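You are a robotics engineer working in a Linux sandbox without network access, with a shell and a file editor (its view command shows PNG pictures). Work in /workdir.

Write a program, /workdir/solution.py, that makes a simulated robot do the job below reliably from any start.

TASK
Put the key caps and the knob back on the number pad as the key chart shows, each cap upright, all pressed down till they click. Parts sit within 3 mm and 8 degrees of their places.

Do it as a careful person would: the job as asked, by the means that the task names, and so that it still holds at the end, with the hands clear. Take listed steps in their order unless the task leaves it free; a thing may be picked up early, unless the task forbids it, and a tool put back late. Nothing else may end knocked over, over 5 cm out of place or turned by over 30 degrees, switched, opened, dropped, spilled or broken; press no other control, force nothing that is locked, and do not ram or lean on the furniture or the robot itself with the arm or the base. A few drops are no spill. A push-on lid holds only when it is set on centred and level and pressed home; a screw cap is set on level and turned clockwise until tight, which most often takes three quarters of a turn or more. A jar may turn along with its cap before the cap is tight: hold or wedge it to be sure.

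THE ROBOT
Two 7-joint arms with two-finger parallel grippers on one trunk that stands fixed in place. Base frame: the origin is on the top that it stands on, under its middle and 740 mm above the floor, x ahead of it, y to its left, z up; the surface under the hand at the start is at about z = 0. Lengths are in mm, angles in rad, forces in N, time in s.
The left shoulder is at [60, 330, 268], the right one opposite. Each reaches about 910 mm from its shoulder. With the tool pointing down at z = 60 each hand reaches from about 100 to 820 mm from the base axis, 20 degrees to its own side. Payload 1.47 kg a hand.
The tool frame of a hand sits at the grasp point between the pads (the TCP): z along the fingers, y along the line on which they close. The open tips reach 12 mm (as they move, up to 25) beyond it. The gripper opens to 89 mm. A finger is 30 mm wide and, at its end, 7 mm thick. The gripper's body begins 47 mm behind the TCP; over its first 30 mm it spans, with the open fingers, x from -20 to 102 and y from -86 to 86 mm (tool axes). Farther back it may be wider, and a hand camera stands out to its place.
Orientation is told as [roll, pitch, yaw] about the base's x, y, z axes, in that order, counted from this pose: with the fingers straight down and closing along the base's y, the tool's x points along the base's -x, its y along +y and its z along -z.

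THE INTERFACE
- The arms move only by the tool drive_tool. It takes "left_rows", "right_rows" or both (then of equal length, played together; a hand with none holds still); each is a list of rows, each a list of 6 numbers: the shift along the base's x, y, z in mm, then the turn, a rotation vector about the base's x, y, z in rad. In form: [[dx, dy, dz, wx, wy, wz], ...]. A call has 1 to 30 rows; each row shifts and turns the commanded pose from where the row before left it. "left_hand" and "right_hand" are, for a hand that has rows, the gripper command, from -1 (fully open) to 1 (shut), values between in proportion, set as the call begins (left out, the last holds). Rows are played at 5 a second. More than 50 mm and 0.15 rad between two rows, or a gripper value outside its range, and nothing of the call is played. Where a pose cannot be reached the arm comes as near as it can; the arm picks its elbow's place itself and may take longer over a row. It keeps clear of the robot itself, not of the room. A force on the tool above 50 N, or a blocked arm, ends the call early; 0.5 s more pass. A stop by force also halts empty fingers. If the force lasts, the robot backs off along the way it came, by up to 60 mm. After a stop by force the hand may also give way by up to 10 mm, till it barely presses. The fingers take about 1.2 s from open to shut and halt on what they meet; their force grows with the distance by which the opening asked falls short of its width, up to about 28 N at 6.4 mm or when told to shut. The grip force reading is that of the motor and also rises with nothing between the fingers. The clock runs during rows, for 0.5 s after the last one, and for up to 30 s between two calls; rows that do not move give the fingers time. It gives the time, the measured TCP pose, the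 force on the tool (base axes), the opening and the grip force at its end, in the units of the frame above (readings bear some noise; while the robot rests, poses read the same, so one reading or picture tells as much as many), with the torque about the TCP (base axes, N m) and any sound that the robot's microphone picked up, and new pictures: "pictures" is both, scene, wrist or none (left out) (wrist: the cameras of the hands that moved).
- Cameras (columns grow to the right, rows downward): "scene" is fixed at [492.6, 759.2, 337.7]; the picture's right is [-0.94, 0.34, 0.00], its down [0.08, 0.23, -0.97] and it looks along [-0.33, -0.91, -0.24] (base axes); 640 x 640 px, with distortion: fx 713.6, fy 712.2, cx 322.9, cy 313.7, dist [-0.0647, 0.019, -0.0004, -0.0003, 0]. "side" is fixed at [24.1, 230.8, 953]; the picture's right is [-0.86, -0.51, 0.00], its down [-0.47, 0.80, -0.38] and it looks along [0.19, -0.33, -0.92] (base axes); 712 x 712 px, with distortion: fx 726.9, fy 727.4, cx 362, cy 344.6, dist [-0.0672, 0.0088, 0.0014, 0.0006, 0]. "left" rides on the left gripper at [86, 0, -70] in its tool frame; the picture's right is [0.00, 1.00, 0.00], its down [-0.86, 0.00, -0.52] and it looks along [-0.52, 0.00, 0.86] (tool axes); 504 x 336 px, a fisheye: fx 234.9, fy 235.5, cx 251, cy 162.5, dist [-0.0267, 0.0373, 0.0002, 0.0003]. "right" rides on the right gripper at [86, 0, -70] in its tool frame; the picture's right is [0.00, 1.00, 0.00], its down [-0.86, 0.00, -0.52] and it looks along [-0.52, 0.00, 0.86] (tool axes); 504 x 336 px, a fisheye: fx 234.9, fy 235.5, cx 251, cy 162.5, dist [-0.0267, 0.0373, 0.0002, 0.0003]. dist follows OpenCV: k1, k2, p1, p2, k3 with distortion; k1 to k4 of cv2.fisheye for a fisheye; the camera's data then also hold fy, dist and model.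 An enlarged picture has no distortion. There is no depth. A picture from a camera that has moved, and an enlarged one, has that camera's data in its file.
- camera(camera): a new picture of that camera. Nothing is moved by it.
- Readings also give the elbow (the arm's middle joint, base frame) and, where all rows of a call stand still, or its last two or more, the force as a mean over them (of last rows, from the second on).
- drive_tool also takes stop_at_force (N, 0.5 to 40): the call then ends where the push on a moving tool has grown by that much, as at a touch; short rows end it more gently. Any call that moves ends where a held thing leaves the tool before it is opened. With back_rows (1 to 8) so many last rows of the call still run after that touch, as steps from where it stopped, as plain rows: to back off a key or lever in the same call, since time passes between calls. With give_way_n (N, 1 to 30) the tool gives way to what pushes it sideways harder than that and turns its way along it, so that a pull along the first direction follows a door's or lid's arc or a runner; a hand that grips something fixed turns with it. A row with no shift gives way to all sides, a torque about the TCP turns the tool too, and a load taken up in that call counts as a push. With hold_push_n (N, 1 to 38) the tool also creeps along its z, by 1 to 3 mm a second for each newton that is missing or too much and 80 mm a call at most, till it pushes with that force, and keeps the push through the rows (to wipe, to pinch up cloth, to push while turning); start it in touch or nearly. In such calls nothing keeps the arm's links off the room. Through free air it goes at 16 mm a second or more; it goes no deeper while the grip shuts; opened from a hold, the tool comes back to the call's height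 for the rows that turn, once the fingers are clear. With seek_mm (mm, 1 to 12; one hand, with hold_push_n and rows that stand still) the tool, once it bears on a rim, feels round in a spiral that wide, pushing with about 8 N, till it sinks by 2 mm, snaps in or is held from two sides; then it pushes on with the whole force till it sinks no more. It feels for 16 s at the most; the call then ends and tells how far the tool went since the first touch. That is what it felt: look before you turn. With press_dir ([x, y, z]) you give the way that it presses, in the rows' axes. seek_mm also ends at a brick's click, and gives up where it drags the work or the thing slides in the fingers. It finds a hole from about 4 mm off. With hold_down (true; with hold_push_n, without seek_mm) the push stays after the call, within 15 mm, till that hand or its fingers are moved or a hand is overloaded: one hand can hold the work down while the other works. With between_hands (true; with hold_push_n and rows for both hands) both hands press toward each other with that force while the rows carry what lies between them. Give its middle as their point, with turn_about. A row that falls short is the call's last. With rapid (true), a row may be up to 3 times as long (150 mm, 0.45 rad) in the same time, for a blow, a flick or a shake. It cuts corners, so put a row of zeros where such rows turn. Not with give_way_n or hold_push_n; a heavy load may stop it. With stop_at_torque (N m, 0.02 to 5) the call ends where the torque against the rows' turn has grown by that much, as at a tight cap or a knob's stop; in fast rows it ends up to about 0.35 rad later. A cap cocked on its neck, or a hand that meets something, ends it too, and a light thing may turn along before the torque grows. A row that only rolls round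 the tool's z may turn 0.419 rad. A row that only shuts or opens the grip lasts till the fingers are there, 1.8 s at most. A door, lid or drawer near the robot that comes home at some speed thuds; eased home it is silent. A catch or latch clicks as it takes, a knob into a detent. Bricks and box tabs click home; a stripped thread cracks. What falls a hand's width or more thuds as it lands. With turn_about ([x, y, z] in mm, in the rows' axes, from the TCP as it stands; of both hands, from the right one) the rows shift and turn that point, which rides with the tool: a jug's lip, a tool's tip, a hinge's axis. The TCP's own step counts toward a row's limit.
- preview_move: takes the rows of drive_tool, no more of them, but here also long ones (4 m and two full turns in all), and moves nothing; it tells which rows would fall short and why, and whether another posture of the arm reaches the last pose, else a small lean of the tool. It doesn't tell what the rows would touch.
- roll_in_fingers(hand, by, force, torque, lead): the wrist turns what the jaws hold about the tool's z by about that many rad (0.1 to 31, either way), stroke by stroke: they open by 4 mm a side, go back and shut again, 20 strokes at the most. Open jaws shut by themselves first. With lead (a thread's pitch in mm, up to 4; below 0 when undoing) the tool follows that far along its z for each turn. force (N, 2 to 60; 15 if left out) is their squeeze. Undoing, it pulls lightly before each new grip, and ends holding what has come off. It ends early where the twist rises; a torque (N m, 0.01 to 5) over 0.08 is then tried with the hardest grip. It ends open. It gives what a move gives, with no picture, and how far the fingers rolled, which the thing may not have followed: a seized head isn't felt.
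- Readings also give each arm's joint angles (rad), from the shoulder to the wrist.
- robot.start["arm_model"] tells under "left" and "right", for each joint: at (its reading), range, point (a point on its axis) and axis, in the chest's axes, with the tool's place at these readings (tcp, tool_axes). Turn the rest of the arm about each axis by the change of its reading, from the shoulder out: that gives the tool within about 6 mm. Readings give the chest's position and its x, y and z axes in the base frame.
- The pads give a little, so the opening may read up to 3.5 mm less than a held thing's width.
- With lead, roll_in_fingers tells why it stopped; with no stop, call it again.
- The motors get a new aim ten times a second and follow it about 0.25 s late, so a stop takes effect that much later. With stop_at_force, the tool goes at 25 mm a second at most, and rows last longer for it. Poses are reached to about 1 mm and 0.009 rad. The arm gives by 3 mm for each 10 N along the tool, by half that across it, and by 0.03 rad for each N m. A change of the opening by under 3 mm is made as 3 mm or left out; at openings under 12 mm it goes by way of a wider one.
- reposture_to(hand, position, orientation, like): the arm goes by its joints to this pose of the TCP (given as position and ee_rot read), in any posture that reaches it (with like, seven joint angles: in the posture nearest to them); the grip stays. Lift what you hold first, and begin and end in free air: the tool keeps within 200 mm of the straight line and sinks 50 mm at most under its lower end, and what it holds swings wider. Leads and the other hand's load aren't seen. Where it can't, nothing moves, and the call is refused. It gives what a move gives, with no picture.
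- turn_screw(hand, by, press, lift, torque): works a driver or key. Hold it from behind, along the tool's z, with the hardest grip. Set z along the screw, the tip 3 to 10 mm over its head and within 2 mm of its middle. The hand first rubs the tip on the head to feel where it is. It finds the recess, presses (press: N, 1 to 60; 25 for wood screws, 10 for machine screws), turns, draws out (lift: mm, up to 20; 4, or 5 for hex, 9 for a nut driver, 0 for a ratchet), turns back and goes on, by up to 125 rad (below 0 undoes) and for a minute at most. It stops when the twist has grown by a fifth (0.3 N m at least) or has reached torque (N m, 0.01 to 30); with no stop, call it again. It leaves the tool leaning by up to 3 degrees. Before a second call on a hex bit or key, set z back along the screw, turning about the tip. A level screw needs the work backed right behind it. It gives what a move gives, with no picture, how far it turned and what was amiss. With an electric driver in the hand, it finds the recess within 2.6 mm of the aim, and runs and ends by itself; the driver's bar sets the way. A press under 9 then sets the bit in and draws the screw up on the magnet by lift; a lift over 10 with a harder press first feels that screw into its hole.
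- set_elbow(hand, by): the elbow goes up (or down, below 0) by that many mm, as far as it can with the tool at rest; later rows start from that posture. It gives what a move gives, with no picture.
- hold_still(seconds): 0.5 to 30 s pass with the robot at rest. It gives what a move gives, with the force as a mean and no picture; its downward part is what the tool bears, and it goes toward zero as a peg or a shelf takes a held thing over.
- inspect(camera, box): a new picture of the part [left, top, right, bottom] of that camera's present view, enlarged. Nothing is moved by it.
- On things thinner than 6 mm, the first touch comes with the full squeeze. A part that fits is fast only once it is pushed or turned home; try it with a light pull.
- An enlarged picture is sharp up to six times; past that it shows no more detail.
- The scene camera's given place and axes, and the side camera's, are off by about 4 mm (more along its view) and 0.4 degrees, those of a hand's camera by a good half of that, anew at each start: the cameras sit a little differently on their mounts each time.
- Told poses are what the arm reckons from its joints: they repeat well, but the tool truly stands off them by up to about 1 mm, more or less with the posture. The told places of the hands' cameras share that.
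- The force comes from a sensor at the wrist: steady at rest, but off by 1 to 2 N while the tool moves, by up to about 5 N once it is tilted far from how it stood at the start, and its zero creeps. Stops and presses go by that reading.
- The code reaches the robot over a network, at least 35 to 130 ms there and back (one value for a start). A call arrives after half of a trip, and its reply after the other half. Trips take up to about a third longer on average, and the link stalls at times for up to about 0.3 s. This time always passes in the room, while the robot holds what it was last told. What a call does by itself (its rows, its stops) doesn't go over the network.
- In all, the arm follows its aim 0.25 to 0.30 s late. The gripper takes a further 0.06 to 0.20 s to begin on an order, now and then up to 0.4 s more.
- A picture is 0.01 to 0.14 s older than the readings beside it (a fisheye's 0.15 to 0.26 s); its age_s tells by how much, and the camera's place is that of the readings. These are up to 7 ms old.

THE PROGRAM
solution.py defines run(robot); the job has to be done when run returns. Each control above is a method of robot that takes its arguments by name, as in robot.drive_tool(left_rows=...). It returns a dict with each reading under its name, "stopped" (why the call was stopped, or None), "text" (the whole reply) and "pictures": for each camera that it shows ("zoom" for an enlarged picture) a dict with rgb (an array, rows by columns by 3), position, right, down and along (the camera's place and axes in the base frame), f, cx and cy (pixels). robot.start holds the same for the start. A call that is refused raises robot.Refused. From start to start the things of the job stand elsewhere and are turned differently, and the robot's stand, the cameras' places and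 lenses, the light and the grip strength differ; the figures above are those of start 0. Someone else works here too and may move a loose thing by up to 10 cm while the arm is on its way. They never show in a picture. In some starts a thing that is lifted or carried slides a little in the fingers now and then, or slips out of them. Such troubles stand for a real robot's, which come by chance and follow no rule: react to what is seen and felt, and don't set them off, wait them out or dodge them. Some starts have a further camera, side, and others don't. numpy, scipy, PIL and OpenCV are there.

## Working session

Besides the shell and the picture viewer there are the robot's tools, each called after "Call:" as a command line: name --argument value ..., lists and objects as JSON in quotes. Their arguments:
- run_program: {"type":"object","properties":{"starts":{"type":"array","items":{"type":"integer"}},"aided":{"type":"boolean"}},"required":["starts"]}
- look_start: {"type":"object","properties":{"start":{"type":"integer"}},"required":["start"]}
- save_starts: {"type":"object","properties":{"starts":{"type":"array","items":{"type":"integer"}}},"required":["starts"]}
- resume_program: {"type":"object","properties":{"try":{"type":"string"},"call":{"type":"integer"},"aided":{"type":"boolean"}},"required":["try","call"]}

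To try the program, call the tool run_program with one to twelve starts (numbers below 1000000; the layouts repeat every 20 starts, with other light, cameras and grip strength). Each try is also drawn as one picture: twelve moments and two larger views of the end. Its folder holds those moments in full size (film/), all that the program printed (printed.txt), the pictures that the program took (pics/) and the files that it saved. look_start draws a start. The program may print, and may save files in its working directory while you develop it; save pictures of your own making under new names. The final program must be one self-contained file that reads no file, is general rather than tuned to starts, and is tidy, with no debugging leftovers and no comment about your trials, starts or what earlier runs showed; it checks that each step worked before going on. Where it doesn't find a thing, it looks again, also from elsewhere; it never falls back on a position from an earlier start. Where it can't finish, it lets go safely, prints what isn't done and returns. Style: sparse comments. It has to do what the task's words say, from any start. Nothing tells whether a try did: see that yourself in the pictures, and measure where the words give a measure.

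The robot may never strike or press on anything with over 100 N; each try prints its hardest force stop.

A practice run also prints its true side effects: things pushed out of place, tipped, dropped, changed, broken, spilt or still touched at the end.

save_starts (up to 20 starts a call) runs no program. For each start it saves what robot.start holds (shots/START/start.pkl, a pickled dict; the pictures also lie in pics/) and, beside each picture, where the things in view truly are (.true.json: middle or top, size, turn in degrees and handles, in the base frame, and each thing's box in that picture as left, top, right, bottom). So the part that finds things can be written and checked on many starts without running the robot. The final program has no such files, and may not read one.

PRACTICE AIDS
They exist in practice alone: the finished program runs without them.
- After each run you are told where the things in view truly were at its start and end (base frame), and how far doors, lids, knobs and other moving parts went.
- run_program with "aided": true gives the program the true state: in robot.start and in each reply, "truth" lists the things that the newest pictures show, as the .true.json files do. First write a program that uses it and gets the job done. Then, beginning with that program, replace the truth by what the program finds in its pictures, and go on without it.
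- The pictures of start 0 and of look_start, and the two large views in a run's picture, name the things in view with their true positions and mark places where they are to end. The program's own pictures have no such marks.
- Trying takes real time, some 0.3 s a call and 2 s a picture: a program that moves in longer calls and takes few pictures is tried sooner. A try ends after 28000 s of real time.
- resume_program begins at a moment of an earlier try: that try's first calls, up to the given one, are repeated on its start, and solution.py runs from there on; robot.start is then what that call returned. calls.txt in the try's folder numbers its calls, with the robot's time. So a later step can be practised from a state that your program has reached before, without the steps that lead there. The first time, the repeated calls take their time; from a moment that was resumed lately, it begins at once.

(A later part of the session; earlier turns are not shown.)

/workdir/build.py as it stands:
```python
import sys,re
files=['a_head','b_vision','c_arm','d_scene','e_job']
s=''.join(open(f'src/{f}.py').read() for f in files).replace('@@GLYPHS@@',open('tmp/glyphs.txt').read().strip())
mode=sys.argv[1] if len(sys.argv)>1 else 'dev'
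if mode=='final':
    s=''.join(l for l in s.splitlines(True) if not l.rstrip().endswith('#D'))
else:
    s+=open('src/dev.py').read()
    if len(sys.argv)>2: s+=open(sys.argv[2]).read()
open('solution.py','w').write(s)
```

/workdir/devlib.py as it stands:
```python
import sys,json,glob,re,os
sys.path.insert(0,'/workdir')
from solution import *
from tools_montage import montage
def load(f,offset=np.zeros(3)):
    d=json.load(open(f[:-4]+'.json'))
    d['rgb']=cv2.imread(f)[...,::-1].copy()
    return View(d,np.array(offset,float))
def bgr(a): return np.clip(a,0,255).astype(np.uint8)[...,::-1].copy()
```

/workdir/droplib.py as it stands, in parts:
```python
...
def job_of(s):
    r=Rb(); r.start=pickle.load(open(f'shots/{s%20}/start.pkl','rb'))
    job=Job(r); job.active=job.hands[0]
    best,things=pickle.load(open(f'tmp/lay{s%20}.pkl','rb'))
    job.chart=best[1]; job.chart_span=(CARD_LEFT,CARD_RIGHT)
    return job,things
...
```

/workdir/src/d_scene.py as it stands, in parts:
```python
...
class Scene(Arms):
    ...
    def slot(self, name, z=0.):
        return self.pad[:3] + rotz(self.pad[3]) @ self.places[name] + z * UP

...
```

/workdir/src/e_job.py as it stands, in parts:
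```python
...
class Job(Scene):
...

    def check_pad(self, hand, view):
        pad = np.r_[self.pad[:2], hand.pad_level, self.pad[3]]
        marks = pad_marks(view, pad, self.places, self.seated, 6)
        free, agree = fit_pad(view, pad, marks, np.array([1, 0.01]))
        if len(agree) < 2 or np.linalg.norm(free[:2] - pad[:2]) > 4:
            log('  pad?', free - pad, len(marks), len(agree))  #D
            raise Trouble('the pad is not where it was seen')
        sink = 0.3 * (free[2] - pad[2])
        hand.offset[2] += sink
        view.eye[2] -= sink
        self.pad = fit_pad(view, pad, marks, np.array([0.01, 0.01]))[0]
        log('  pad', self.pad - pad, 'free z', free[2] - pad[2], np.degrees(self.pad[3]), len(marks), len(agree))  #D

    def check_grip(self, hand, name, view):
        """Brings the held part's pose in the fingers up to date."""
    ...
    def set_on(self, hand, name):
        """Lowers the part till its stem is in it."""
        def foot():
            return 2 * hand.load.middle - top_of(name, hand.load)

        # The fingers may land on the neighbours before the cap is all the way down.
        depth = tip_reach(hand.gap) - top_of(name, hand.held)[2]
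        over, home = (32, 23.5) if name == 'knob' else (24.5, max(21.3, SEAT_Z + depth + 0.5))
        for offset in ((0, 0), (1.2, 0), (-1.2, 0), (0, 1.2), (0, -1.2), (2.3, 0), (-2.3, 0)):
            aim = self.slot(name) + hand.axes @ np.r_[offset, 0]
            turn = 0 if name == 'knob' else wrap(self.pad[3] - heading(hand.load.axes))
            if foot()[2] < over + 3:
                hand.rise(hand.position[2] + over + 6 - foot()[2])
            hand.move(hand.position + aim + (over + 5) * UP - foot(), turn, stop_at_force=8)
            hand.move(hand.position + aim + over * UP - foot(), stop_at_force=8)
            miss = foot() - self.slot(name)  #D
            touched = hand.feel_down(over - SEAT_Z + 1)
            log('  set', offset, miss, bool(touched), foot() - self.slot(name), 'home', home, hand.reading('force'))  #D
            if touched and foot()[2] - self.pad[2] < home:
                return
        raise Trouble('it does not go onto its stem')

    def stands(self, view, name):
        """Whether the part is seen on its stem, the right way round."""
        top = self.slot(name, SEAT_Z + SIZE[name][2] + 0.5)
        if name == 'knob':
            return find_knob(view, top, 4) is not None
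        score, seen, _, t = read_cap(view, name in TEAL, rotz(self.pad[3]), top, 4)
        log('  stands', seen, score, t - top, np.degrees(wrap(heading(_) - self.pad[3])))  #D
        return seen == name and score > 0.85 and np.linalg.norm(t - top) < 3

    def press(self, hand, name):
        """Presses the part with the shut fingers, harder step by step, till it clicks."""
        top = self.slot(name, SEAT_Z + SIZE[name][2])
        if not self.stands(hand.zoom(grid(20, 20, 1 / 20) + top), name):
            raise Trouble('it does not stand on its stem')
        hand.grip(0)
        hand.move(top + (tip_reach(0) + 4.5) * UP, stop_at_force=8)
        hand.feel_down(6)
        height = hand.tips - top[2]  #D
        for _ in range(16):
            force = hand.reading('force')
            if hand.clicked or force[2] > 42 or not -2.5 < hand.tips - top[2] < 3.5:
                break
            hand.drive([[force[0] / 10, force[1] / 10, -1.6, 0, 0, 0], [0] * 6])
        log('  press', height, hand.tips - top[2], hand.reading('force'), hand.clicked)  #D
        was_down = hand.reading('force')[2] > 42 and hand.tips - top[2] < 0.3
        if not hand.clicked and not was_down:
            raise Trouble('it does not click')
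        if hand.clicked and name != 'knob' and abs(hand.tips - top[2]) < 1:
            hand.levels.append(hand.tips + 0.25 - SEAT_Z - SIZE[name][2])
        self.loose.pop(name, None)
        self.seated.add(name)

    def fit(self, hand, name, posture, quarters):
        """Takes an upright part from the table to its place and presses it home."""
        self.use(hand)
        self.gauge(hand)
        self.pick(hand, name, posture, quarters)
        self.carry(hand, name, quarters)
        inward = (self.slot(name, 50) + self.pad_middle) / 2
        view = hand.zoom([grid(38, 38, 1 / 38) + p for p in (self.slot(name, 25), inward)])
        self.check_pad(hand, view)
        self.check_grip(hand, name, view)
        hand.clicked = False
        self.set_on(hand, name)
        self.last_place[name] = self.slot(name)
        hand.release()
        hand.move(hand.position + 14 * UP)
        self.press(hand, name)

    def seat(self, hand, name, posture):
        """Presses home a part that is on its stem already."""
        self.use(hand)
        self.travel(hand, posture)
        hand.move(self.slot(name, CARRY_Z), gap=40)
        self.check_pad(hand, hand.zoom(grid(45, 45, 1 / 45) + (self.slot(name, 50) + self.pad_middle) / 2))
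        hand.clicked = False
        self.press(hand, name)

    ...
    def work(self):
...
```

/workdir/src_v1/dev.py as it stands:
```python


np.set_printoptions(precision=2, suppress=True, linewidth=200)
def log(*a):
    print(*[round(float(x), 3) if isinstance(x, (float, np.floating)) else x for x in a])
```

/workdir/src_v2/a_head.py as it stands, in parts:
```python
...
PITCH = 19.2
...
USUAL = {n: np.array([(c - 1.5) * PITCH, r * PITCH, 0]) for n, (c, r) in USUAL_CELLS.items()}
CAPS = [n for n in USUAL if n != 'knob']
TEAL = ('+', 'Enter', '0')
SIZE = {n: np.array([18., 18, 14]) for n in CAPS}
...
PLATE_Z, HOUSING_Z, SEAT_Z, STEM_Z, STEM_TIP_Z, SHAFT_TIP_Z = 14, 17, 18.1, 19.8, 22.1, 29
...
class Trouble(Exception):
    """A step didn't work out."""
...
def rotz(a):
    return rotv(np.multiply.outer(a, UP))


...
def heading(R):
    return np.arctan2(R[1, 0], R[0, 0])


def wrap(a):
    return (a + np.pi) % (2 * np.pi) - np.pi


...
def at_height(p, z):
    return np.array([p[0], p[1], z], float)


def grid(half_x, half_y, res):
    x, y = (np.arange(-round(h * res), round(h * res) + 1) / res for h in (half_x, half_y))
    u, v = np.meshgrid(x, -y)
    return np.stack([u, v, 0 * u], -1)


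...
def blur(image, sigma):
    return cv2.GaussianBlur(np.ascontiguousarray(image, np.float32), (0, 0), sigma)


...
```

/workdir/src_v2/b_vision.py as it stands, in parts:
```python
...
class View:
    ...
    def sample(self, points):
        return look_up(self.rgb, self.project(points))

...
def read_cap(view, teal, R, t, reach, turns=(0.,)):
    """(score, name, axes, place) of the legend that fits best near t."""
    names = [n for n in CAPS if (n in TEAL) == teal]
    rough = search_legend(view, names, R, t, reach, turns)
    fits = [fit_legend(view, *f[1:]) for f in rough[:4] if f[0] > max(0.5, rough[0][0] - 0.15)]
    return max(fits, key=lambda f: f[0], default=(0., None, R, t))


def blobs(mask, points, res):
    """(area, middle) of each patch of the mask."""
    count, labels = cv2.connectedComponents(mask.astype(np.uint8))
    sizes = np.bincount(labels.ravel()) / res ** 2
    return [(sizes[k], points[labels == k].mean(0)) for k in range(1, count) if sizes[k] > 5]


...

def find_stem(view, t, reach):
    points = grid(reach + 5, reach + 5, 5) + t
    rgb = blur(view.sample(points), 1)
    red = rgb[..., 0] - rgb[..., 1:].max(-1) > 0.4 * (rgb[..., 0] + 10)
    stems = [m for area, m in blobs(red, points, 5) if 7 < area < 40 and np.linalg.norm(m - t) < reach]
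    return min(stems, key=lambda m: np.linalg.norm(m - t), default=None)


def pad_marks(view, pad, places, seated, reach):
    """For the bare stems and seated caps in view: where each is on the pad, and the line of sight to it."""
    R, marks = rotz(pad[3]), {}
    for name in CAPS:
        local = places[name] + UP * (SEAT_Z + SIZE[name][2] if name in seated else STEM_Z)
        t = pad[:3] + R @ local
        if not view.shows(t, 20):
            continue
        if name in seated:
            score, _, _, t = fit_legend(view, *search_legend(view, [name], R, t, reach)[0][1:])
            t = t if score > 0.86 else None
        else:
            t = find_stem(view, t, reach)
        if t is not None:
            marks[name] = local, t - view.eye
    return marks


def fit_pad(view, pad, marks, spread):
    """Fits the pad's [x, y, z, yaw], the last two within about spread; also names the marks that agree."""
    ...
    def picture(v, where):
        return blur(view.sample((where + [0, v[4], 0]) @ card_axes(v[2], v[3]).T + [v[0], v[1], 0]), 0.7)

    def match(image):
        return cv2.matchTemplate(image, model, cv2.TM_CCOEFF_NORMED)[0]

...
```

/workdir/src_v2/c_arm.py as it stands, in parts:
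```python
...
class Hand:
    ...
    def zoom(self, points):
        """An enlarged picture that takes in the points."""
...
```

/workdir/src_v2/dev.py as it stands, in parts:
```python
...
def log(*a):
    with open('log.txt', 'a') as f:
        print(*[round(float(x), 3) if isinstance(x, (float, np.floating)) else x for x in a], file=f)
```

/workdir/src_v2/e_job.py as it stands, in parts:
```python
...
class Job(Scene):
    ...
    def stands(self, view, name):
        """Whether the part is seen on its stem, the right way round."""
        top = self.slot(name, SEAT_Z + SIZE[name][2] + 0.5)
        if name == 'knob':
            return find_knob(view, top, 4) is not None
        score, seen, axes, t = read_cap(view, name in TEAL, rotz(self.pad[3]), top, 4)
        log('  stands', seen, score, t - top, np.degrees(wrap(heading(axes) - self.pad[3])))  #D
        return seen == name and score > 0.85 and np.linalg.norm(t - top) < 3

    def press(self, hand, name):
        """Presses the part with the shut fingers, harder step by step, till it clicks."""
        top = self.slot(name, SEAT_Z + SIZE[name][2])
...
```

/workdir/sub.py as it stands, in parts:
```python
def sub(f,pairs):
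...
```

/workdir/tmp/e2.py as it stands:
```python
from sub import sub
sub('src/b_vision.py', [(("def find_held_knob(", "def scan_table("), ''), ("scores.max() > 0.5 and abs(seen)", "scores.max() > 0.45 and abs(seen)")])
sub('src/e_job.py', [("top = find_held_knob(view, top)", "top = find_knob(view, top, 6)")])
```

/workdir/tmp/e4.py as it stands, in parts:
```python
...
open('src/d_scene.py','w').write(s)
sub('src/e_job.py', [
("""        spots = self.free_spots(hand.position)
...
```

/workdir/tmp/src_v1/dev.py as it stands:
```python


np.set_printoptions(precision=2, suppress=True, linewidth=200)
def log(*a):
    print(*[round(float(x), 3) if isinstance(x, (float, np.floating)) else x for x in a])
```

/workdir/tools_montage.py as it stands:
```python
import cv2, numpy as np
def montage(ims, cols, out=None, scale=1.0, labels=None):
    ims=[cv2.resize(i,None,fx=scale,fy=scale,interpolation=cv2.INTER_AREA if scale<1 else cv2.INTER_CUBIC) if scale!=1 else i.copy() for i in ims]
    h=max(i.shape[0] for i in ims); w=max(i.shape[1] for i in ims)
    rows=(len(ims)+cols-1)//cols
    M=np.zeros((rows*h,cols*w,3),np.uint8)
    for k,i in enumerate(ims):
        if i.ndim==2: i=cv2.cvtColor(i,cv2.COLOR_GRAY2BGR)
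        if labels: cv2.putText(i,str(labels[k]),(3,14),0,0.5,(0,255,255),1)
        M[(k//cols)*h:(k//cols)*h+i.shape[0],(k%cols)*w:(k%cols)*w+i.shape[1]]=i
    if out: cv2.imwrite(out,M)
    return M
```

View /workdir/runs/023_start59/film.png

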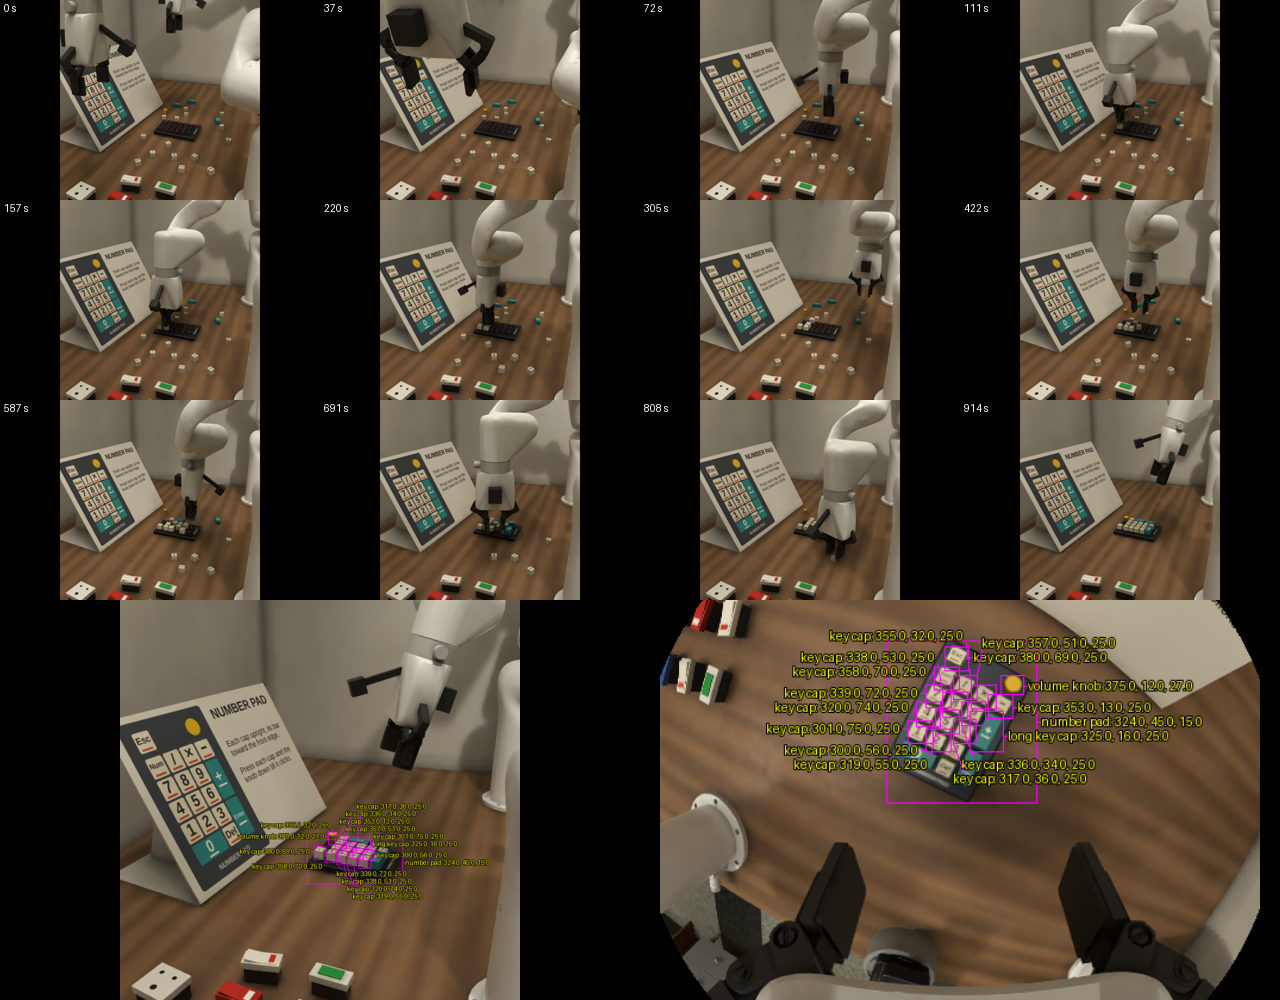

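```bash
cd /workdir && head -60 $(find runs/023_start48 -name log.txt) | cut -c1-170; grep -n -A12 "^== x " $(find runs/023_start59 -name log.txt) | cut -c1-170; grep "stands" $(find runs/023_start59 -name log.txt) | cut -c1-100
```

```text
chart 0.922 [475.59  86.52  -1.51   0.49   4.36] wall -592.0
read 0.956 []
   weak / 0.752 [547.58 434.41  14.  ]
found 18 missing [] [('c', 366, 428), ('c', 277, 491), ('c', 276, 364), ('c', 277, 426), ('c', 370, 363), ('c', 254, 428), ('c', 265, 486), ('c', 288, 369), ('c', 355, 42
outline 0.928 [334.   6.  14.] 1.48
pad [10, 18] [327.2    6.58   1.36  -1.66]
gauge left [327.3    6.88   1.33  -1.66] 18
gauge left [328.01   5.23   1.6   -1.66] 18
gauged [ 0.3  -0.99  1.47] [328.13   6.26   0.    -1.66]
gauge right [332.07   2.03   2.21  -1.66] 18
gauge right [329.6   10.2    2.53  -1.66] 18
gauged [-4.11 -2.76  2.37] [328.45   5.39   0.    -1.66]
== Esc fit right 1.203 [ 0.66 -0.05  0.    2.47  0.    0.72  0.38] 1 89.9
  look Esc Esc 0.993 [374.95 -86.17  14.  ] [ 0.84 -1.8  -0.  ] 16.306
  table 0.559 z err -0.271 0 xy [-0.55 -0.03]
  pad [-3.28  1.51 -0.   -0.01] free z -0.074 -95.517 5 5
  held Esc 0.965 [2.16 0.23 0.01] gap 14.8
  set (0, 0) [ 0.01 -0.56 24.28] False [ 0.21 -0.36 16.68] home 21.71 [0.  0.1 0.5]
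  set (1.2, 0) [ 0.13 -1.91 24.19] False [-0.07 -1.91 16.79] home 21.71 [0.  0.2 0. ]
  set (-1.2, 0) [ 0.18  1.69 25.  ] False [ 0.25  1.5  17.1 ] home 21.71 [-0.3 -0.1  0.5]
  set (0, 1.2) [-1.31 -0.29 23.87] False [-1.11  0.11 16.37] home 21.71 [-0.1  0.1  0.4]
  set (0, -1.2) [ 1.35 -0.04 24.19] False [ 1.12 -0.13 16.79] home 21.71 [0.  0.1 0.3]
  set (2.3, 0) [-0.3  -2.39 24.29] False [-0.5  -2.89 16.79] home 21.71 [0.1 0.  0.3]
  set (-2.3, 0) [ 0.2   2.31 25.09] False [-0.    1.91 17.29] home 21.71 [-0.1  0.1  0.3]
TROUBLE Esc it does not go onto its stem [389.   34.2  53.7] 14.4
  put down Esc 0.0 8.891 [-0.14  0.54  0.05] [229.91 115.56   7.65] tilt 0.308
outline 0.905 [314.  28.  14.] 1.48
pad [10, 18] [307.82  28.62  -0.54  -1.67]
== Esc fit right 8.764 [ 1.21  0.18  0.    2.18 -0.    0.78  0.78] 2 177.4
  look Esc Esc 0.992 [229.46 115.81  14.56] [-0.04 -0.31 -0.  ] -65.574
  table 0.344 z err -0.156 0 xy [ 0.94 -0.01]
  pad [ 0.09 -0.72  0.    0.  ] free z 0.666 -95.491 7 6
  held Esc 0.95 [ 0.14  1.23 -0.01] gap 14.8
  set (0, 0) [-0.67 -0.34 24.7 ] True [-0.07  0.06 19.1 ] home 21.508 [0.  0.2 0.5]
  stands Esc 0.979 [-0.34 -0.08  0.  ] -0.37
    ['heard: snap'] [371.7  51.5  56.3]
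  press 1.007 -0.393 [-1.2 -2.6 10.2] True
== / fit right 1.876 [ 1.02  0.4   0.    1.86 -0.    0.87  1.56] 3 214.3
  look / / 0.997 [351.22 138.05  14.45] [ 1.31 -1.71 -0.  ] 149.278
  table 0.344 z err 0.244 0 xy [ 0.18 -0.15]
  pad [ 0.18  0.31 -0.   -0.  ] free z -0.674 -95.74 12 12
  held / 0.977 [-1.68 -1.02  0.  ] gap 14.4
  set (0, 0) [-0.05 -0.46 24.43] True [-0.15 -0.16 19.53] home 21.3 [-0.2  0.   0.5]
  stands / 0.989 [-0.43 -0.56  0.  ] 0.369
    ['heard: snap'] [347.   35.2  56.2]
  press 1.051 -0.349 [-1.9 -3.1 10.7] True
== x fit right 7.087 [ 0.96  0.71  0.    1.37 -0.    1.06 -1.91] 0 251.2
  look x x 0.996 [427.15 196.77  14.34] [-0.12 -1.57 -0.  ] -105.48
  table 0.444 z err -0.256 0 xy [ 0.15 -0.07]
  pad [ 0.08 -0.   -0.   -0.  ] free z -0.315 -95.757 12 12
  held x 0.97 [-0.31 -1.08 -0.  ] gap 14.8
  set (0, 0) [ 0.25 -0.62 24.39] True [ 0.25 -0.32 20.59] home 21.707 [-0.3  0.1  0.5]
  stands x 0.992 [ 0.43 -0.48  0.  ] -0.04
    ['heard: snap'] [345.2  15.1  56.3]
  press 1.3 -0.2 [-3.1 -3.  11.6] True
== - fit right 1.263 [ 0.45 -0.09  0.    2.51  0.    0.72  1.78] 2 286.3
  look - - 0.997 [ 408.45 -164.89   14.39] [ 0.6  -2.73  0.  ] -166.238
  table 0.444 z err -0.256 0 xy [0.05 0.39]
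  pad [-0.3   0.08  0.   -0.  ] free z 0.748 -95.86 13 13
  held - 0.926 [-2.    1.1   0.01] gap 14.8
146:== x fit right 3.994 [ 1.24  0.6   0.    1.56  0.    0.99 -0.37] 3 193.4
147-  look x x 0.997 [261.42 248.14  14.55] [ 0.37 -0.    0.  ] -88.124
148-  table 0.447 z err -0.06 3 xy [-0.92 -0.64]
149-  pad [-0.51 -0.29 -0.    0.  ] free z -0.605 -94.738 13 13
150-  held x 0.978 [-0.16 -1.06 -0.  ] gap 14.8
151-  set (0, 0) [ 0.35  0.16 24.44] True [ 0.45  0.13 20.74] home 21.505 [-0.6 -0.7  0.9]
152-  stands x 0.991 [-0.03 -0.64  0.  ] -5.726
153-    ['heard: snap'] [354.9  31.7  56.6]
154-  press 0.851 -0.249 [-2.2 -2.1 10.3] True
155-== 8 fit right 1.074 [1.15 0.49 0.   1.73 0.   0.92 2.46] 2 684.3
156-  look 8 8 0.998 [294.06 199.32  14.5 ] [-1.04 -0.    0.  ] -164.801
157-  table 0.447 z err 0.24 3 xy [-0.16 -0.22]
158-  pad [ 0.88 -0.5   0.   -0.  ] free z 0.008 -94.85 10 9
  stands Esc 0.981 [ 0.1  -0.35  0.  ] 0.046
  stands Num 0.983 [ 0.12 -0.3   0.  ] 2.827
  stands / 0.983 [-0.23  0.01 -0.  ] 0.885
  stands - 0.985 [-0.32 -0.02 -0.  ] -0.058
  stands 7 0.987 [-0.03  0.58  0.  ] -1.949
  stands 9 0.989 [-0.47 -0.62  0.  ] 2.053
  stands 5 0.991 [0.33 1.63 0.  ] -1.255
  stands 6 0.99 [0.3 0.8 0. ] 2.23
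  stands 1 0.991 [-0.03  1.07  0.  ] 0.457
  stands 3 0.988 [-0.93  0.75  0.  ] -1.402
  stands + 0.992 [1.14 0.25 0.  ] 0.344
  stands Enter 0.974 [0.26 0.56 0.  ] 1.931
  stands 0 0.982 [0.31 0.97 0.  ] 0.142
  stands x 0.991 [-0.03 -0.64  0.  ] -5.726
  stands 8 0.99 [-1.31 -0.18  0.  ] -1.743
  stands 4 0.981 [-1.06  0.05  0.  ] -0.355
  stands 2 0.989 [0.07 0.16 0.  ] -0.507
  stands Del 0.983 [-0.29 -0.06  0.  ] -0.536
  stands + 0.975 [-0.02  0.07  0.  ] 0.321
  stands - 0.993 [-0.07  0.05  0.  ] -0.62
  stands / 0.995 [-0.09 -0.01  0.  ] 1.19
  stands 0 0.991 [ 0.15 -0.05  0.  ] -0.063
  stands 1 0.991 [ 0.06 -0.09 -0.  ] 0.4
  stands 2 0.99 [ 0.07 -0.04  0.  ] -0.485
  stands 3 0.992 [ 0.05  0.03 -0.  ] -1.014
  stands 4 0.991 [ 0.   -0.06  0.  ] -0.253
  stands 5 0.992 [-0.01  0.01  0.  ] -1.298
  stands 6 0.993 [-0.01  0.01 -0.  ] 1.706
  stands 7 0.993 [-0.06 -0.07  0.  ] -1.981
  stands 8 0.994 [-0.06 -0.02 -0.  ] -1.682
  stands 9 0.992 [-0.04  0.07  0.  ] 1.934
  stands Del 0.988 [0.11 0.02 0.  ] -0.309
  stands Enter 0.937 [0.1  0.06 0.  ] 2.09
  stands Esc 0.995 [-0.12 -0.05  0.  ] 0.13
  stands Num 0.995 [-0.11 -0.05  0.  ] 2.88
  stands x 0.993 [-0.09  0.04  0.  ] -5.56
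  stands + 0.975 [-0.01  0.04  0.  ] 0.232
  stands - 0.993 [-0.04  0.03  0.  ] -0.593
  stands / 0.995 [-0.07 -0.    0.  ] 1.156
  stands 0 0.991 [ 0.13 -0.04  0.  ] -0.26
  stands 1 0.991 [ 0.06 -0.08  0.  ] 0.254
  stands 2 0.99 [ 0.06 -0.05  0.  ] -0.532
  stands 3 0.991 [0.04 0.03 0.  ] -0.953
  stands 4 0.99 [ 0.01 -0.05  0.  ] -0.213
  stands 5 0.992 [-0.    0.02  0.  ] -1.446
  stands 6 0.992 [-0.01 -0.   -0.  ] 1.753
  stands 7 0.994 [-0.04 -0.06  0.  ] -2.012
  stands 8 0.994 [-0.04 -0.02 -0.  ] -1.823
  stands 9 0.992 [-0.02  0.06  0.  ] 1.972
  stands Del 0.99 [0.1  0.01 0.  ] -0.225
  stands Enter 0.937 [0.09 0.04 0.  ] 2.039
  stands Esc 0.996 [-0.07 -0.05  0.  ] 0.217
  stands Num 0.995 [-0.08 -0.04  0.  ] 2.793
  stands x 0.993 [-0.05  0.03  0.  ] -5.548
```

```bash
cd /workdir && python3 - <<'E'
import glob,re,numpy as np
A=[];first=[]
for f in sorted(glob.glob('runs/0[12]*/**/log.txt',recursive=True)):
    L=open(f).read().splitlines()
    k=0
    for i,l in enumerate(L):
        m=re.match(r'  stands (\S+) ([\d.]+) \[(.*)\] (\S+)',l)
        if m and i+1<len(L) and ('heard' in L[i+1] or 'press' in L[i+1]):
            sets=[x for x in L[max(0,i-8):i] if x.startswith('  set')]
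            A.append((float(m[4]),m[1],f.split('/')[1],len(sets),sets[-1][:110] if sets else ''))
        m=re.match(r'  pad \[.*free z \S+ \S+ (\d+) (\d+)',l)
        if m:
            first.append((k,int(m[1]),int(m[2]))); k+=1
a=np.array([x[0] for x in A]); print(len(a),np.std(a),np.histogram(abs(a),[0,1,2,3,4,5,6,7,8,20])[0])
for x in sorted(A,key=lambda x:-abs(x[0]))[:14]: print(x)
first=np.array(first)
for k in range(0,20): print(k,np.sort(first[first[:,0]==k,2])[:12])
E
```

```text
485 1.1010339206762676 [342 109  24   6   3   1   0   0   0]
(-5.726, 'x', '023_start59', 1, '  set (0, 0) [ 0.35  0.16 24.44] True [ 0.45  0.13 20.74] home 21.505 [-0.6 -0.7  0.9]')
(4.786, 'Enter', '018_start31', 1, '  set (0, 0) [ 0.46  0.27 24.04] True [ 0.46  0.17 20.34] home 21.504 [-0.6  0.   1. ]')
(-4.19, '8', '022_start32', 1, '  set (0, 0) [ 0.7   0.25 24.8 ] True [ 0.42  0.32 21.11] home 21.825 [0.6 0.2 1. ]')
(4.117, 'Num', '017_start0', 1, '  set (0, 0) [ 0.28 -0.06 24.89] True [ 0.08 -0.16 19.99] home 21.3 [-0.1  0.4  0.2]')
(3.873, 'Enter', '022_start20', 1, '  set (0, 0) [ 0.57  0.27 25.22] True [ 0.07 -0.33 20.82] home 21.488 [-1.   0.3  0.1]')
(-3.737, '5', '018_start36', 1, '  set (0, 0) [-0.42  0.46 24.23] True [-0.02 -0.74 20.63] home 21.3 [-0.4 -1.3  0.2]')
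(-3.262, 'Del', '023_start45', 1, '  set (0, 0) [ 0.27  0.08 25.22] True [ 0.04  0.21 20.82] home 21.396 [-0.6  0.1  0.7]')
(-3.232, 'Enter', '023_start57', 1, '  set (0, 0) [ 0.03  0.52 24.94] True [ 0.03 -0.58 20.84] home 21.596 [-1.3 -0.7  0.5]')
(3.221, '-', '018_start39', 1, '  set (0, 0) [-0.19  0.67 24.19] True [ 0.08 -0.23 19.78] home 21.3 [ 0.4  0.  -0.1]')
(-3.088, 'Del', '018_start23', 1, '  set (0, 0) [ 0.27  0.49 24.53] True [ 0.34  0.38 21.13] home 21.597 [ 0.2 -0.8  0.9]')
(2.971, 'Del', '023_start46', 1, '  set (0, 0) [-0.07  0.04 24.63] True [ 0.13 -0.06 20.63] home 21.3 [ 0.  -0.3  0.5]')
(2.827, 'Num', '023_start59', 1, '  set (0, 0) [-0.36 -0.13 24.74] True [ 0.04 -0.03 19.24] home 21.3 [-0.2 -0.3  0.7]')
(-2.577, '2', '018_start36', 1, '  set (0, 0) [-0.24 -0.29 24.43] True [-0.34 -0.09 21.13] home 21.591 [ 0.  -0.3  0.1]')
(2.548, '5', '023_start45', 1, '  set (0, 0) [ 0.21 -0.3  24.91] True [ 0.31 -0.1  21.01] home 21.594 [ 0.2 -0.4  1.1]')
0 [ 5  6  6  7  7  8  8  9  9 10 10 10]
1 [ 6  7  8  9 10 10 10 11 11 11 11 11]
2 [ 6  7  8  8  8  8  9 10 11 11 11 11]
3 [ 7  8  8  8  9  9  9 10 10 10 11 11]
4 [ 9  9 10 10 10 11 11 11 11 11 12 12]
5 [ 9  9 10 10 10 10 10 11 11 11 11 11]
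6 [ 8  8 10 10 11 11 11 12 12 12 12 12]
7 [ 5  8  8 10 10 10 10 11 12 12 12 12]
8 [ 8  9 10 11 11 11 11 11 11 12 12 12]
9 [ 6  7  8  8  8  8  9  9  9 11 11 11]
10 [4 5 7 7 7 8 8 8 8 8 9 9]
11 [ 5  6  7  8  8  8  8  9  9  9  9 10]
12 [ 6  7  7  8  8  8  9  9  9  9 10 10]
13 [ 5  6  7  7  7  9  9  9 10 10 11 11]
14 [ 6  7  9  9  9  9 10 10 10 11 11 11]
15 [ 7  8  8  8  8  9  9  9 10 10 10 11]
16 [ 7  7  7  7  7  8  8  8  9 10 10 10]
17 [ 7  7  8  8  8  8  8  9  9  9 10 10]
18 [3 3 3 4 5 6 7 8 8 8 8 8]
19 [ 5  8  9 12 13]
```

```bash
cd /workdir && d=runs/023_start48; ls $d; ls $d/pics | sed -n 1,60p | tr '\n' ' '; grep -n -E "inspect|camera" $d/calls.txt | sed -n 20,34p | cut -c1-150; cat droplib.py | head -60
```

```text
calls.txt
film
film.png
log.txt
pics
printed.txt
solution.py
000_left.json 000_left.png 000_right.json 000_right.png 000_scene.json 000_scene.png 000_side.json 000_side.png 003_left.json 003_left.png 004_zoom.json 004_zoom.png 007_zoom.json 007_zoom.png 008_zoom.json 008_zoom.png 009_zoom.json 009_zoom.png 010_zoom.json 010_zoom.png 012_zoom.json 012_zoom.png 013_zoom.json 013_zoom.png 014_zoom.json 014_zoom.png 015_zoom.json 015_zoom.png 016_zoom.json 016_zoom.png 018_zoom.json 018_zoom.png 019_zoom.json 019_zoom.png 020_zoom.json 020_zoom.png 021_zoom.json 021_zoom.png 022_zoom.json 022_zoom.png 023_zoom.json 023_zoom.png 025_zoom.json 025_zoom.png 026_zoom.json 026_zoom.png 027_zoom.json 027_zoom.png 028_zoom.json 028_zoom.png 029_zoom.json 029_zoom.png 030_zoom.json 030_zoom.png 032_zoom.json 032_zoom.png 033_zoom.json 033_zoom.png 034_zoom.json 034_zoom.png 23:23 27.2 s inspect
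24:24 28.2 s inspect
25:25 29.1 s inspect
26:26 30.1 s inspect
27:27 31.1 s inspect
28:28 32.0 s inspect
29:29 32.9 s inspect
30:30 33.8 s inspect
31:31 34.7 s inspect
32:32 35.6 s inspect
33:33 37.4 s inspect
34:34 38.3 s inspect
35:35 39.0 s inspect
36:36 39.6 s inspect
37:37 40.5 s inspect
from devlib import *
import pickle
np.set_printoptions(precision=2,suppress=True,linewidth=220)
class Rb:
    class Refused(Exception): pass
def job_of(s):
    r=Rb(); r.start=pickle.load(open(f'shots/{s%20}/start.pkl','rb'))
    job=Job(r); job.active=job.hands[0]
    best,things=pickle.load(open(f'tmp/lay{s%20}.pkl','rb'))
    job.chart=best[1]; job.chart_span=(CARD_LEFT,CARD_RIGHT)
    return job,things
def mk(d,wood):
    v=View.__new__(View); v.__dict__.update(d); v.wood=wood; return v
def drops(pat='runs/016_start*'):
    out=[]
    for r in sorted(glob.glob(pat)):
        s=int(r.split('start')[1])
        for f in sorted(glob.glob(r+'/drop*.pkl'),key=lambda f:int(re.findall(r'drop(\d+)',f)[0])):
            d=pickle.load(open(f,'rb')); d['id']=f"{s}.{re.findall(r'drop(.*).pkl',f)[0]}"
            job,_=job_of(s); w=job.hands[0].wood
            d['close']=[mk(v,w) for v in d['close']]; d['wide']=[mk(v,w) for v in d['wide']]
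            job.pad=d['pad']; job.seated=set(d['seated'])
            job.loose={n:Part(rotz(y),t-SIZE[n][2]/2*UP,True) for n,(_,t,y) in d['loose'].items() if n!=d['name']}
            d['job']=job
            out.append(d)
    return out
def draw(v, name, R, t):
    im = bgr(v.rgb * 1.3); pts, c = surface_points(name)
    ray = v.eye - t
    for p, n1, n2 in pts[c:]:
        if max(R @ n1 @ ray, R @ n2 @ ray) > 0:
            u = v.project(R @ p + t); cv2.circle(im, (int(u[0]), int(u[1])), 3, (0, 0, 255) if p[2] > 6.9 else (255, 0, 0) if p[2] < -6.9 else (0, 255, 0), -1)
    return im
```

```bash
cd /workdir && cat devlib.py | head -40; cat runs/023_start48/pics/030_zoom.json | head -c 600; python3 - <<'E'
import glob,json
for f in sorted(glob.glob('runs/023_start48/pics/*_zoom.json'))[30:70]:
    d=json.load(open(f)); print(f[-14:],[round(x) for x in d['position']],round(d['f']),end=' | ')
E
```

```text
import sys,json,glob,re,os
sys.path.insert(0,'/workdir')
from solution import *
from tools_montage import montage
def load(f,offset=np.zeros(3)):
    d=json.load(open(f[:-4]+'.json'))
    d['rgb']=cv2.imread(f)[...,::-1].copy()
    return View(d,np.array(offset,float))
def bgr(a): return np.clip(a,0,255).astype(np.uint8)[...,::-1].copy()
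{"position": [310.4, 401.2, 400.8], "right": [-1.0, -0.0005, 0.0056], "down": [0.001, 0.9654, 0.2608], "along": [-0.0055, 0.2608, -0.9654], "f": 1362.6, "cx": 178.4, "cy": 328.2, "age_s": 0.214}/041_zoom.json [310, 401, 401] 512 | /042_zoom.json [310, 401, 401] 903 | /043_zoom.json [310, 401, 401] 953 | /044_zoom.json [310, 401, 401] 983 | /046_zoom.json [310, 401, 401] 968 | /048_zoom.json [309, 200, 401] 513 | /049_zoom.json [309, 201, 401] 1064 | /050_zoom.json [309, 201, 401] 1042 | /051_zoom.json [309, 201, 401] 862 | /053_zoom.json [309, 201, 401] 653 | /054_zoom.json [309, 201, 401] 1363 | /055_zoom.json [309, 201, 401] 1341 | /056_zoom.json [309, 201, 401] 513 | /059_zoom.json [309, 1, 401] 514 | /060_zoom.json [310, 1, 401] 1177 | /061_zoom.json [310, 1, 401] 772 | /062_zoom.json [310, 1, 401] 654 | /063_zoom.json [310, 1, 401] 1148 | /064_zoom.json [310, 1, 401] 514 | /067_zoom.json [311, -198, 401] 514 | /068_zoom.json [311, -198, 401] 816 | /069_zoom.json [311, -198, 401] 812 | /070_zoom.json [311, -198, 401] 654 | /071_zoom.json [311, -198, 401] 1175 | /072_zoom.json [311, -198, 401] 514 | /075_zoom.json [309, -398, 401] 509 | /076_zoom.json [309, -398, 402] 653 | /077_zoom.json [309, -398, 402] 513 | /080_zoom.json [333, 7, 292] 543 | /082_zoom.json [288, -34, 181] 407 | /085_zoom.json [380, 44, 182] 445 | /089_zoom.json [381, -32, 180] 451 | /091_zoom.json [288, 43, 180] 402 | /095_zoom.json [455, -62, 180] 1355 | /105_zoom.json [384, -58, 150] 570 | /150_zoom.json [329, 5, 350] 416 | /153_zoom.json [312, 27, 290] 525 | /155_zoom.json [228, 115, 350] 549 | /159_zoom.json [307, 150, 179] 1289 | /168_zoom.json [456, 41, 150] 716 | 
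```

```bash
cd /workdir && python3 - <<'E'
from sub import sub
sub('src/b_vision.py',[
(("def find_stem(view, t, reach):","def pad_marks("),'''def find_stems(view, t, reach):
    """The bare stems within reach of t, the nearest first."""
    points = grid(reach + 5, reach + 5, 5) + t
    rgb = blur(view.sample(points), 1)
    red = rgb[..., 0] - rgb[..., 1:].max(-1) > 0.4 * (rgb[..., 0] + 10)
    stems = [m for area, m in blobs(red, points, 5) if 7 < area < 40 and np.linalg.norm(m - t) < reach]
    return sorted(stems, key=lambda m: np.linalg.norm(m - t))


'''),
("            t = find_stem(view, t, reach)\n","            t = next(iter(find_stems(view, t, reach)), None)\n"),
])
E
sed -n '/^def find_stems/,/^def fit_pad/p' src/b_vision.py; cat sub.py; python3 - <<'E'
import cv2,numpy as np
a=[cv2.imread(f'/workdir/runs/023_start48/pics/{n}_zoom.png') for n in ('105','168')]
cv2.imwrite('/workdir/tmp/v.png',np.hstack(a)); print(a[0].shape)
E
```

```text
def find_stems(view, t, reach):
    """The bare stems within reach of t, the nearest first."""
    points = grid(reach + 5, reach + 5, 5) + t
    rgb = blur(view.sample(points), 1)
    red = rgb[..., 0] - rgb[..., 1:].max(-1) > 0.4 * (rgb[..., 0] + 10)
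    stems = [m for area, m in blobs(red, points, 5) if 7 < area < 40 and np.linalg.norm(m - t) < reach]
    return sorted(stems, key=lambda m: np.linalg.norm(m - t))


def pad_marks(view, pad, places, seated, reach):
    """For the bare stems and seated caps in view: where each is on the pad, and the line of sight to it."""
    R, marks = rotz(pad[3]), {}
    for name in CAPS:
        local = places[name] + UP * (SEAT_Z + SIZE[name][2] if name in seated else STEM_Z)
        t = pad[:3] + R @ local
        if not view.shows(t, 20):
            continue
        if name in seated:
            score, _, _, t = fit_legend(view, *search_legend(view, [name], R, t, reach)[0][1:])
            t = t if score > 0.86 else None
        else:
            t = next(iter(find_stems(view, t, reach)), None)
        if t is not None:
            marks[name] = local, t - view.eye
    return marks


def fit_pad(view, pad, marks, spread):
def sub(f,pairs):
    s=open(f).read()
    for a,b in pairs:
        if isinstance(a,tuple):
            i=s.index(a[0]); j=s.index(a[1],i); s=s[:i]+b+s[j:]
        else:
            assert s.count(a)==1,(f,a,s.count(a)); s=s.replace(a,b)
    open(f,'w').write(s)
(504, 504, 3)
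```

View /workdir/tmp/v.png

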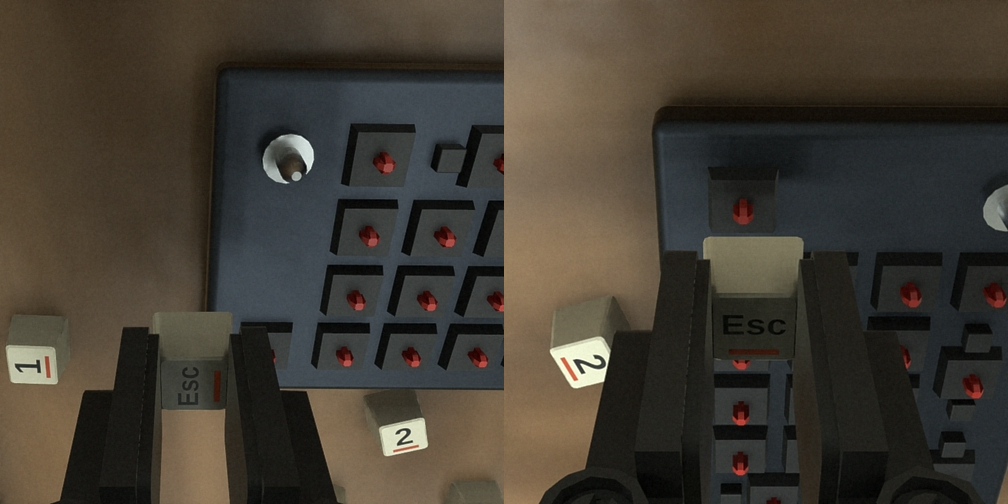

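```bash
cd /workdir && python3 - <<'E'
from sub import sub
sub('src/e_job.py',[
(("    def check_pad(self, hand, view):","        sink = 0.3"),'''    def fits_elsewhere(self, view):
        """Whether the stems in view, which all look alike, fit the pad better at another place."""
        stems = find_stems(view, at_height(self.pad_middle, STEM_Z), 110)
        shifts = [stem - self.slot(name, STEM_Z) for stem in stems for name in CAPS if name not in self.seated]
        votes, far = (cdist(shifts, shifts) < 2).sum(1), np.linalg.norm(shifts, axis=1) > 7
        return far[np.argmax(votes - 1.5 * far)]

    def check_pad(self, hand, name):
        """Brings the pad's place up to date from over the part's place; gives the picture."""
        inward = (self.slot(name, 50) + self.pad_middle) / 2
        view = hand.zoom([grid(38, 38, 1 / 38) + p for p in (self.slot(name, 25), inward)])
        pad = np.r_[self.pad[:2], hand.pad_level, self.pad[3]]
        marks = pad_marks(view, pad, self.places, self.seated, 6)
        free, agree = fit_pad(view, pad, marks, np.array([1, 0.01]))
        sure = len(agree) > 1 if self.seated.intersection(agree) else len(agree) > 3 and not self.fits_elsewhere(view)
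        if not sure or np.linalg.norm(free[:2] - pad[:2]) > 4:
            log('  pad?', free - pad, len(marks), len(agree))  #D
            raise Trouble('the pad is not where it was seen')
'''),
("""np.degrees(self.pad[3]), len(marks), len(agree))  #D
""","""np.degrees(self.pad[3]), len(marks), len(agree))  #D
        return view
"""),
("""        inward = (self.slot(name, 50) + self.pad_middle) / 2
        view = hand.zoom([grid(38, 38, 1 / 38) + p for p in (self.slot(name, 25), inward)])
        self.check_pad(hand, view)
        self.check_grip(hand, name, view)
""","""        self.check_grip(hand, name, self.check_pad(hand, name))
"""),
("""        self.check_pad(hand, hand.zoom(grid(45, 45, 1 / 45) + (self.slot(name, 50) + self.pad_middle) / 2))
""",""),
("""        top = self.slot(name, SEAT_Z + SIZE[name][2])
        if not self.stands(hand.zoom(grid(20, 20, 1 / 20) + top), name):
            raise Trouble('it does not stand on its stem')
""","""        if not self.stands(self.check_pad(hand, name), name):
            raise Trouble('it does not stand on its stem')
        top = self.slot(name, SEAT_Z + SIZE[name][2])
"""),
("""            if touched and foot()[2] - self.pad[2] < home:
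                return
""","""            if not touched:
                break
            if foot()[2] - self.pad[2] < home:
                return
"""),
(("        score, seen, _, t = read_cap(view, name in TEAL, rotz(self.pad[3]), top, 4)","    def press("),
'''        score, seen, axes, t = read_cap(view, name in TEAL, rotz(self.pad[3]), top, 4)
        askew = np.degrees(abs(wrap(heading(axes) - self.pad[3])))
        log('  stands', seen, score, t - top, askew)  #D
        return seen == name and score > 0.85 and np.linalg.norm(t - top) < 3 and askew < 8

'''),
])
E
python3 build.py; grep -h "^  set.*False" runs/0[12]*/log.txt | wc -l;  grep "^  set.*False" runs/0[12]*/log.txt | cut -c1-140 | head -20
cat > tmp/t18.py <<'E'
from droplib import *
import time
rng=np.random.default_rng(0)
tot=Counter()
for r in sorted(glob.glob('runs/023_start*')+glob.glob('runs/018_start*')):
    L=open(r+'/log.txt').read().splitlines()
    s=int(r.split('start')[1]); job,_=job_of(s)
    nums=lambda x:np.array(x.split(),float)
    i=next(k for k,l in enumerate(L) if l.startswith('  pad [') )
    name,side=next((l.split()[1],l.split()[3]) for l in L[i::-1] if l.startswith('=='))
    g=[(L[k-1].split()[1],*map(nums,re.findall(r'\[(.*?)\]',L[k]))) for k in range(i) if L[k].startswith('gauged')]
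    off=next(o for sd,o,p in g if sd==side); pad=g[-1][2].copy()
    pad[:2]+=nums(re.findall(r'\[(.*?)\]',L[i])[0])[:2]; pad[3]=np.radians(float(L[i].split()[-3]))
    f=next(f for f in sorted(glob.glob(r+'/pics/*_zoom.json')) if abs(json.load(open(f))['position'][2]-150)<2.5)
    hand=job.hands[0]; hand.touches=[0.5]
    def ok(p):
        v=load(f[:-5]+'.png',off); hand.zoom=lambda pts:v; job.pad=p.copy(); hand.offset=off.copy()
        try: job.check_pad(hand,name); return True
        except Trouble: return False
    t0=time.time(); a=ok(pad); dt=time.time()-t0
    fooled=[(i,j) for i in np.arange(-3,3.1,1) for j in np.arange(-3,3.1,.5) if (i or j) and ok(pad+np.r_[rotz(pad[3])@[i*PITCH,j*PITCH,0],0])]
    print(r,name,a,round(dt,2),fooled)
E
mkdir -p /tmp/w && cd /tmp/w && (cd /workdir; python3 - < tmp/t18.py 2>&1 | grep -v "^  pad"; rm -f log.txt)
```

```text
7
runs/023_start48/log.txt:  set (0, 0) [ 0.01 -0.56 24.28] False [ 0.21 -0.36 16.68] home 21.71 [0.  0.1 0.5]
runs/023_start48/log.txt:  set (1.2, 0) [ 0.13 -1.91 24.19] False [-0.07 -1.91 16.79] home 21.71 [0.  0.2 0. ]
runs/023_start48/log.txt:  set (-1.2, 0) [ 0.18  1.69 25.  ] False [ 0.25  1.5  17.1 ] home 21.71 [-0.3 -0.1  0.5]
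runs/023_start48/log.txt:  set (0, 1.2) [-1.31 -0.29 23.87] False [-1.11  0.11 16.37] home 21.71 [-0.1  0.1  0.4]
runs/023_start48/log.txt:  set (0, -1.2) [ 1.35 -0.04 24.19] False [ 1.12 -0.13 16.79] home 21.71 [0.  0.1 0.3]
runs/023_start48/log.txt:  set (2.3, 0) [-0.3  -2.39 24.29] False [-0.5  -2.89 16.79] home 21.71 [0.1 0.  0.3]
runs/023_start48/log.txt:  set (-2.3, 0) [ 0.2   2.31 25.09] False [-0.    1.91 17.29] home 21.71 [-0.1  0.1  0.3]
runs/018_start21 Esc True 0.45 []
runs/018_start23 Esc True 0.35 []
runs/018_start30 / True 0.45 []
runs/018_start31 Esc True 0.36 []
runs/018_start35 Esc True 0.32 []
runs/018_start36 Esc True 0.31 []
runs/018_start38 Esc True 0.29 []
runs/018_start39 Esc True 0.27 []
runs/023_start41 Esc True 0.29 []
runs/023_start42 Esc True 0.33 []
runs/023_start44 Esc True 0.42 []
runs/023_start45 Esc True 0.4 []
runs/023_start46 Esc True 0.34 []
runs/023_start48 Esc False 0.35 [(np.float64(-1.0), np.float64(-1.0))]
runs/023_start49 Esc True 0.39 []
runs/023_start51 Esc True 0.34 []
runs/023_start53 Esc True 0.35 []
runs/023_start54 Esc True 0.43 []
runs/023_start57 Esc True 0.36 []
runs/023_start59 Esc True 0.34 []
```

```bash
cd /workdir && cat exp7.py src/dev.py
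```

```text
import os, traceback


class Dropper(Job):
    faked = False

    def carry(self, hand, name, quarters):
        chance = 0.08 if len(self.seated) < 11 else 0.55
        if self.dice.random() > chance / (1 + 2 * self.drops[name]):
            return super().carry(hand, name, quarters)
        self.drops[name] += 1
        hand.move(at_height(hand.position, CARRY_Z), pace=15)
        yaw = self.pad[3] + (int(quarters) + 1) * np.pi / 2
        end = at_height(self.slot(name), CARRY_Z)
        twist, share = hand.model.twist(hand.position, hand.yaw, end, yaw), self.dice.choice([0.3, 0.6, 0.75, 0.9, 1])
        step = (end - hand.position) * share
        hand.move(hand.position + step * 0.9, twist * share, pace=25)
        hand.held = None
        hand.drive(np.tile(np.r_[step / np.linalg.norm(step) * self.dice.choice([3, 10, 15]), 0, 0, 0], (3, 1)), hand.gap + 10)
        log('FORCED DROP', name, share, len(self.seated))
        raise Trouble('forced drop')

    def fit(self, hand, name, *how):
        if not self.faked and len(self.seated) == self.fake_at:
            self.faked = True
            self.pad = self.pad + [-30, 40, 0, 0.1]
            log('FAKE PAD')
        super().fit(hand, name, *how)


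def run(robot):
    job = Dropper(robot)
    job.dice, job.drops = np.random.default_rng(int(abs(robot.start['left_position'][0]) * 10 + robot.start['pictures']['left']['rgb'].sum()) % 100000), Counter()
    job.fake_at = job.dice.integers(40)
    try:
        job.work()
    except (Trouble, Fatal) as trouble:
        print('Stopped:', trouble, traceback.format_exc())
    print('Seated:', len(job.seated), 'not', [n for n in USUAL if n not in job.seated], 'drops', sum(job.drops.values()))


np.set_printoptions(precision=2, suppress=True, linewidth=200)
def log(*a):
    with open('log.txt', 'a') as f:
        print(*[round(float(x), 3) if isinstance(x, (float, np.floating)) else x for x in a], file=f)
```

```bash
cd /workdir && cat > exp9.py <<'E'


import os, traceback


class Faker(Job):
    def fake(self, kind):
        step = self.dice.choice([-1, 0, 1], 2)
        step[0] += not step.any()
        d = step * PITCH + (self.dice.uniform(-9, 9, 2) if self.dice.random() < 0.35 else 0)
        self.pad = self.pad + np.r_[rotz(self.pad[3]) @ np.r_[d, 0], 0]
        log('FAKE PAD', kind, d, len(self.seated))

    def carry(self, hand, name, quarters):
        if len(self.seated) in self.before:
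            self.before.remove(len(self.seated))
            self.fake('before')
        super().carry(hand, name, quarters)

    def set_on(self, hand, name):
        if len(self.seated) in self.after:
            self.after.remove(len(self.seated))
            self.fake('after')
        super().set_on(hand, name)


def run(robot):
    job = Faker(robot)
    job.dice = np.random.default_rng(int(abs(robot.start['left_position'][0]) * 10 + robot.start['pictures']['left']['rgb'].sum()) % 100000)
    job.before, job.after = {0, int(job.dice.integers(1, 19))}, {int(job.dice.integers(0, 3)), int(job.dice.integers(3, 19))}
    try:
        job.work()
    except (Trouble, Fatal) as trouble:
        print('Stopped:', trouble, traceback.format_exc())
    print('Seated:', len(job.seated), 'not', [n for n in USUAL if n not in job.seated])
E
python3 build.py dev exp9.py
```

```text
(no output)
```

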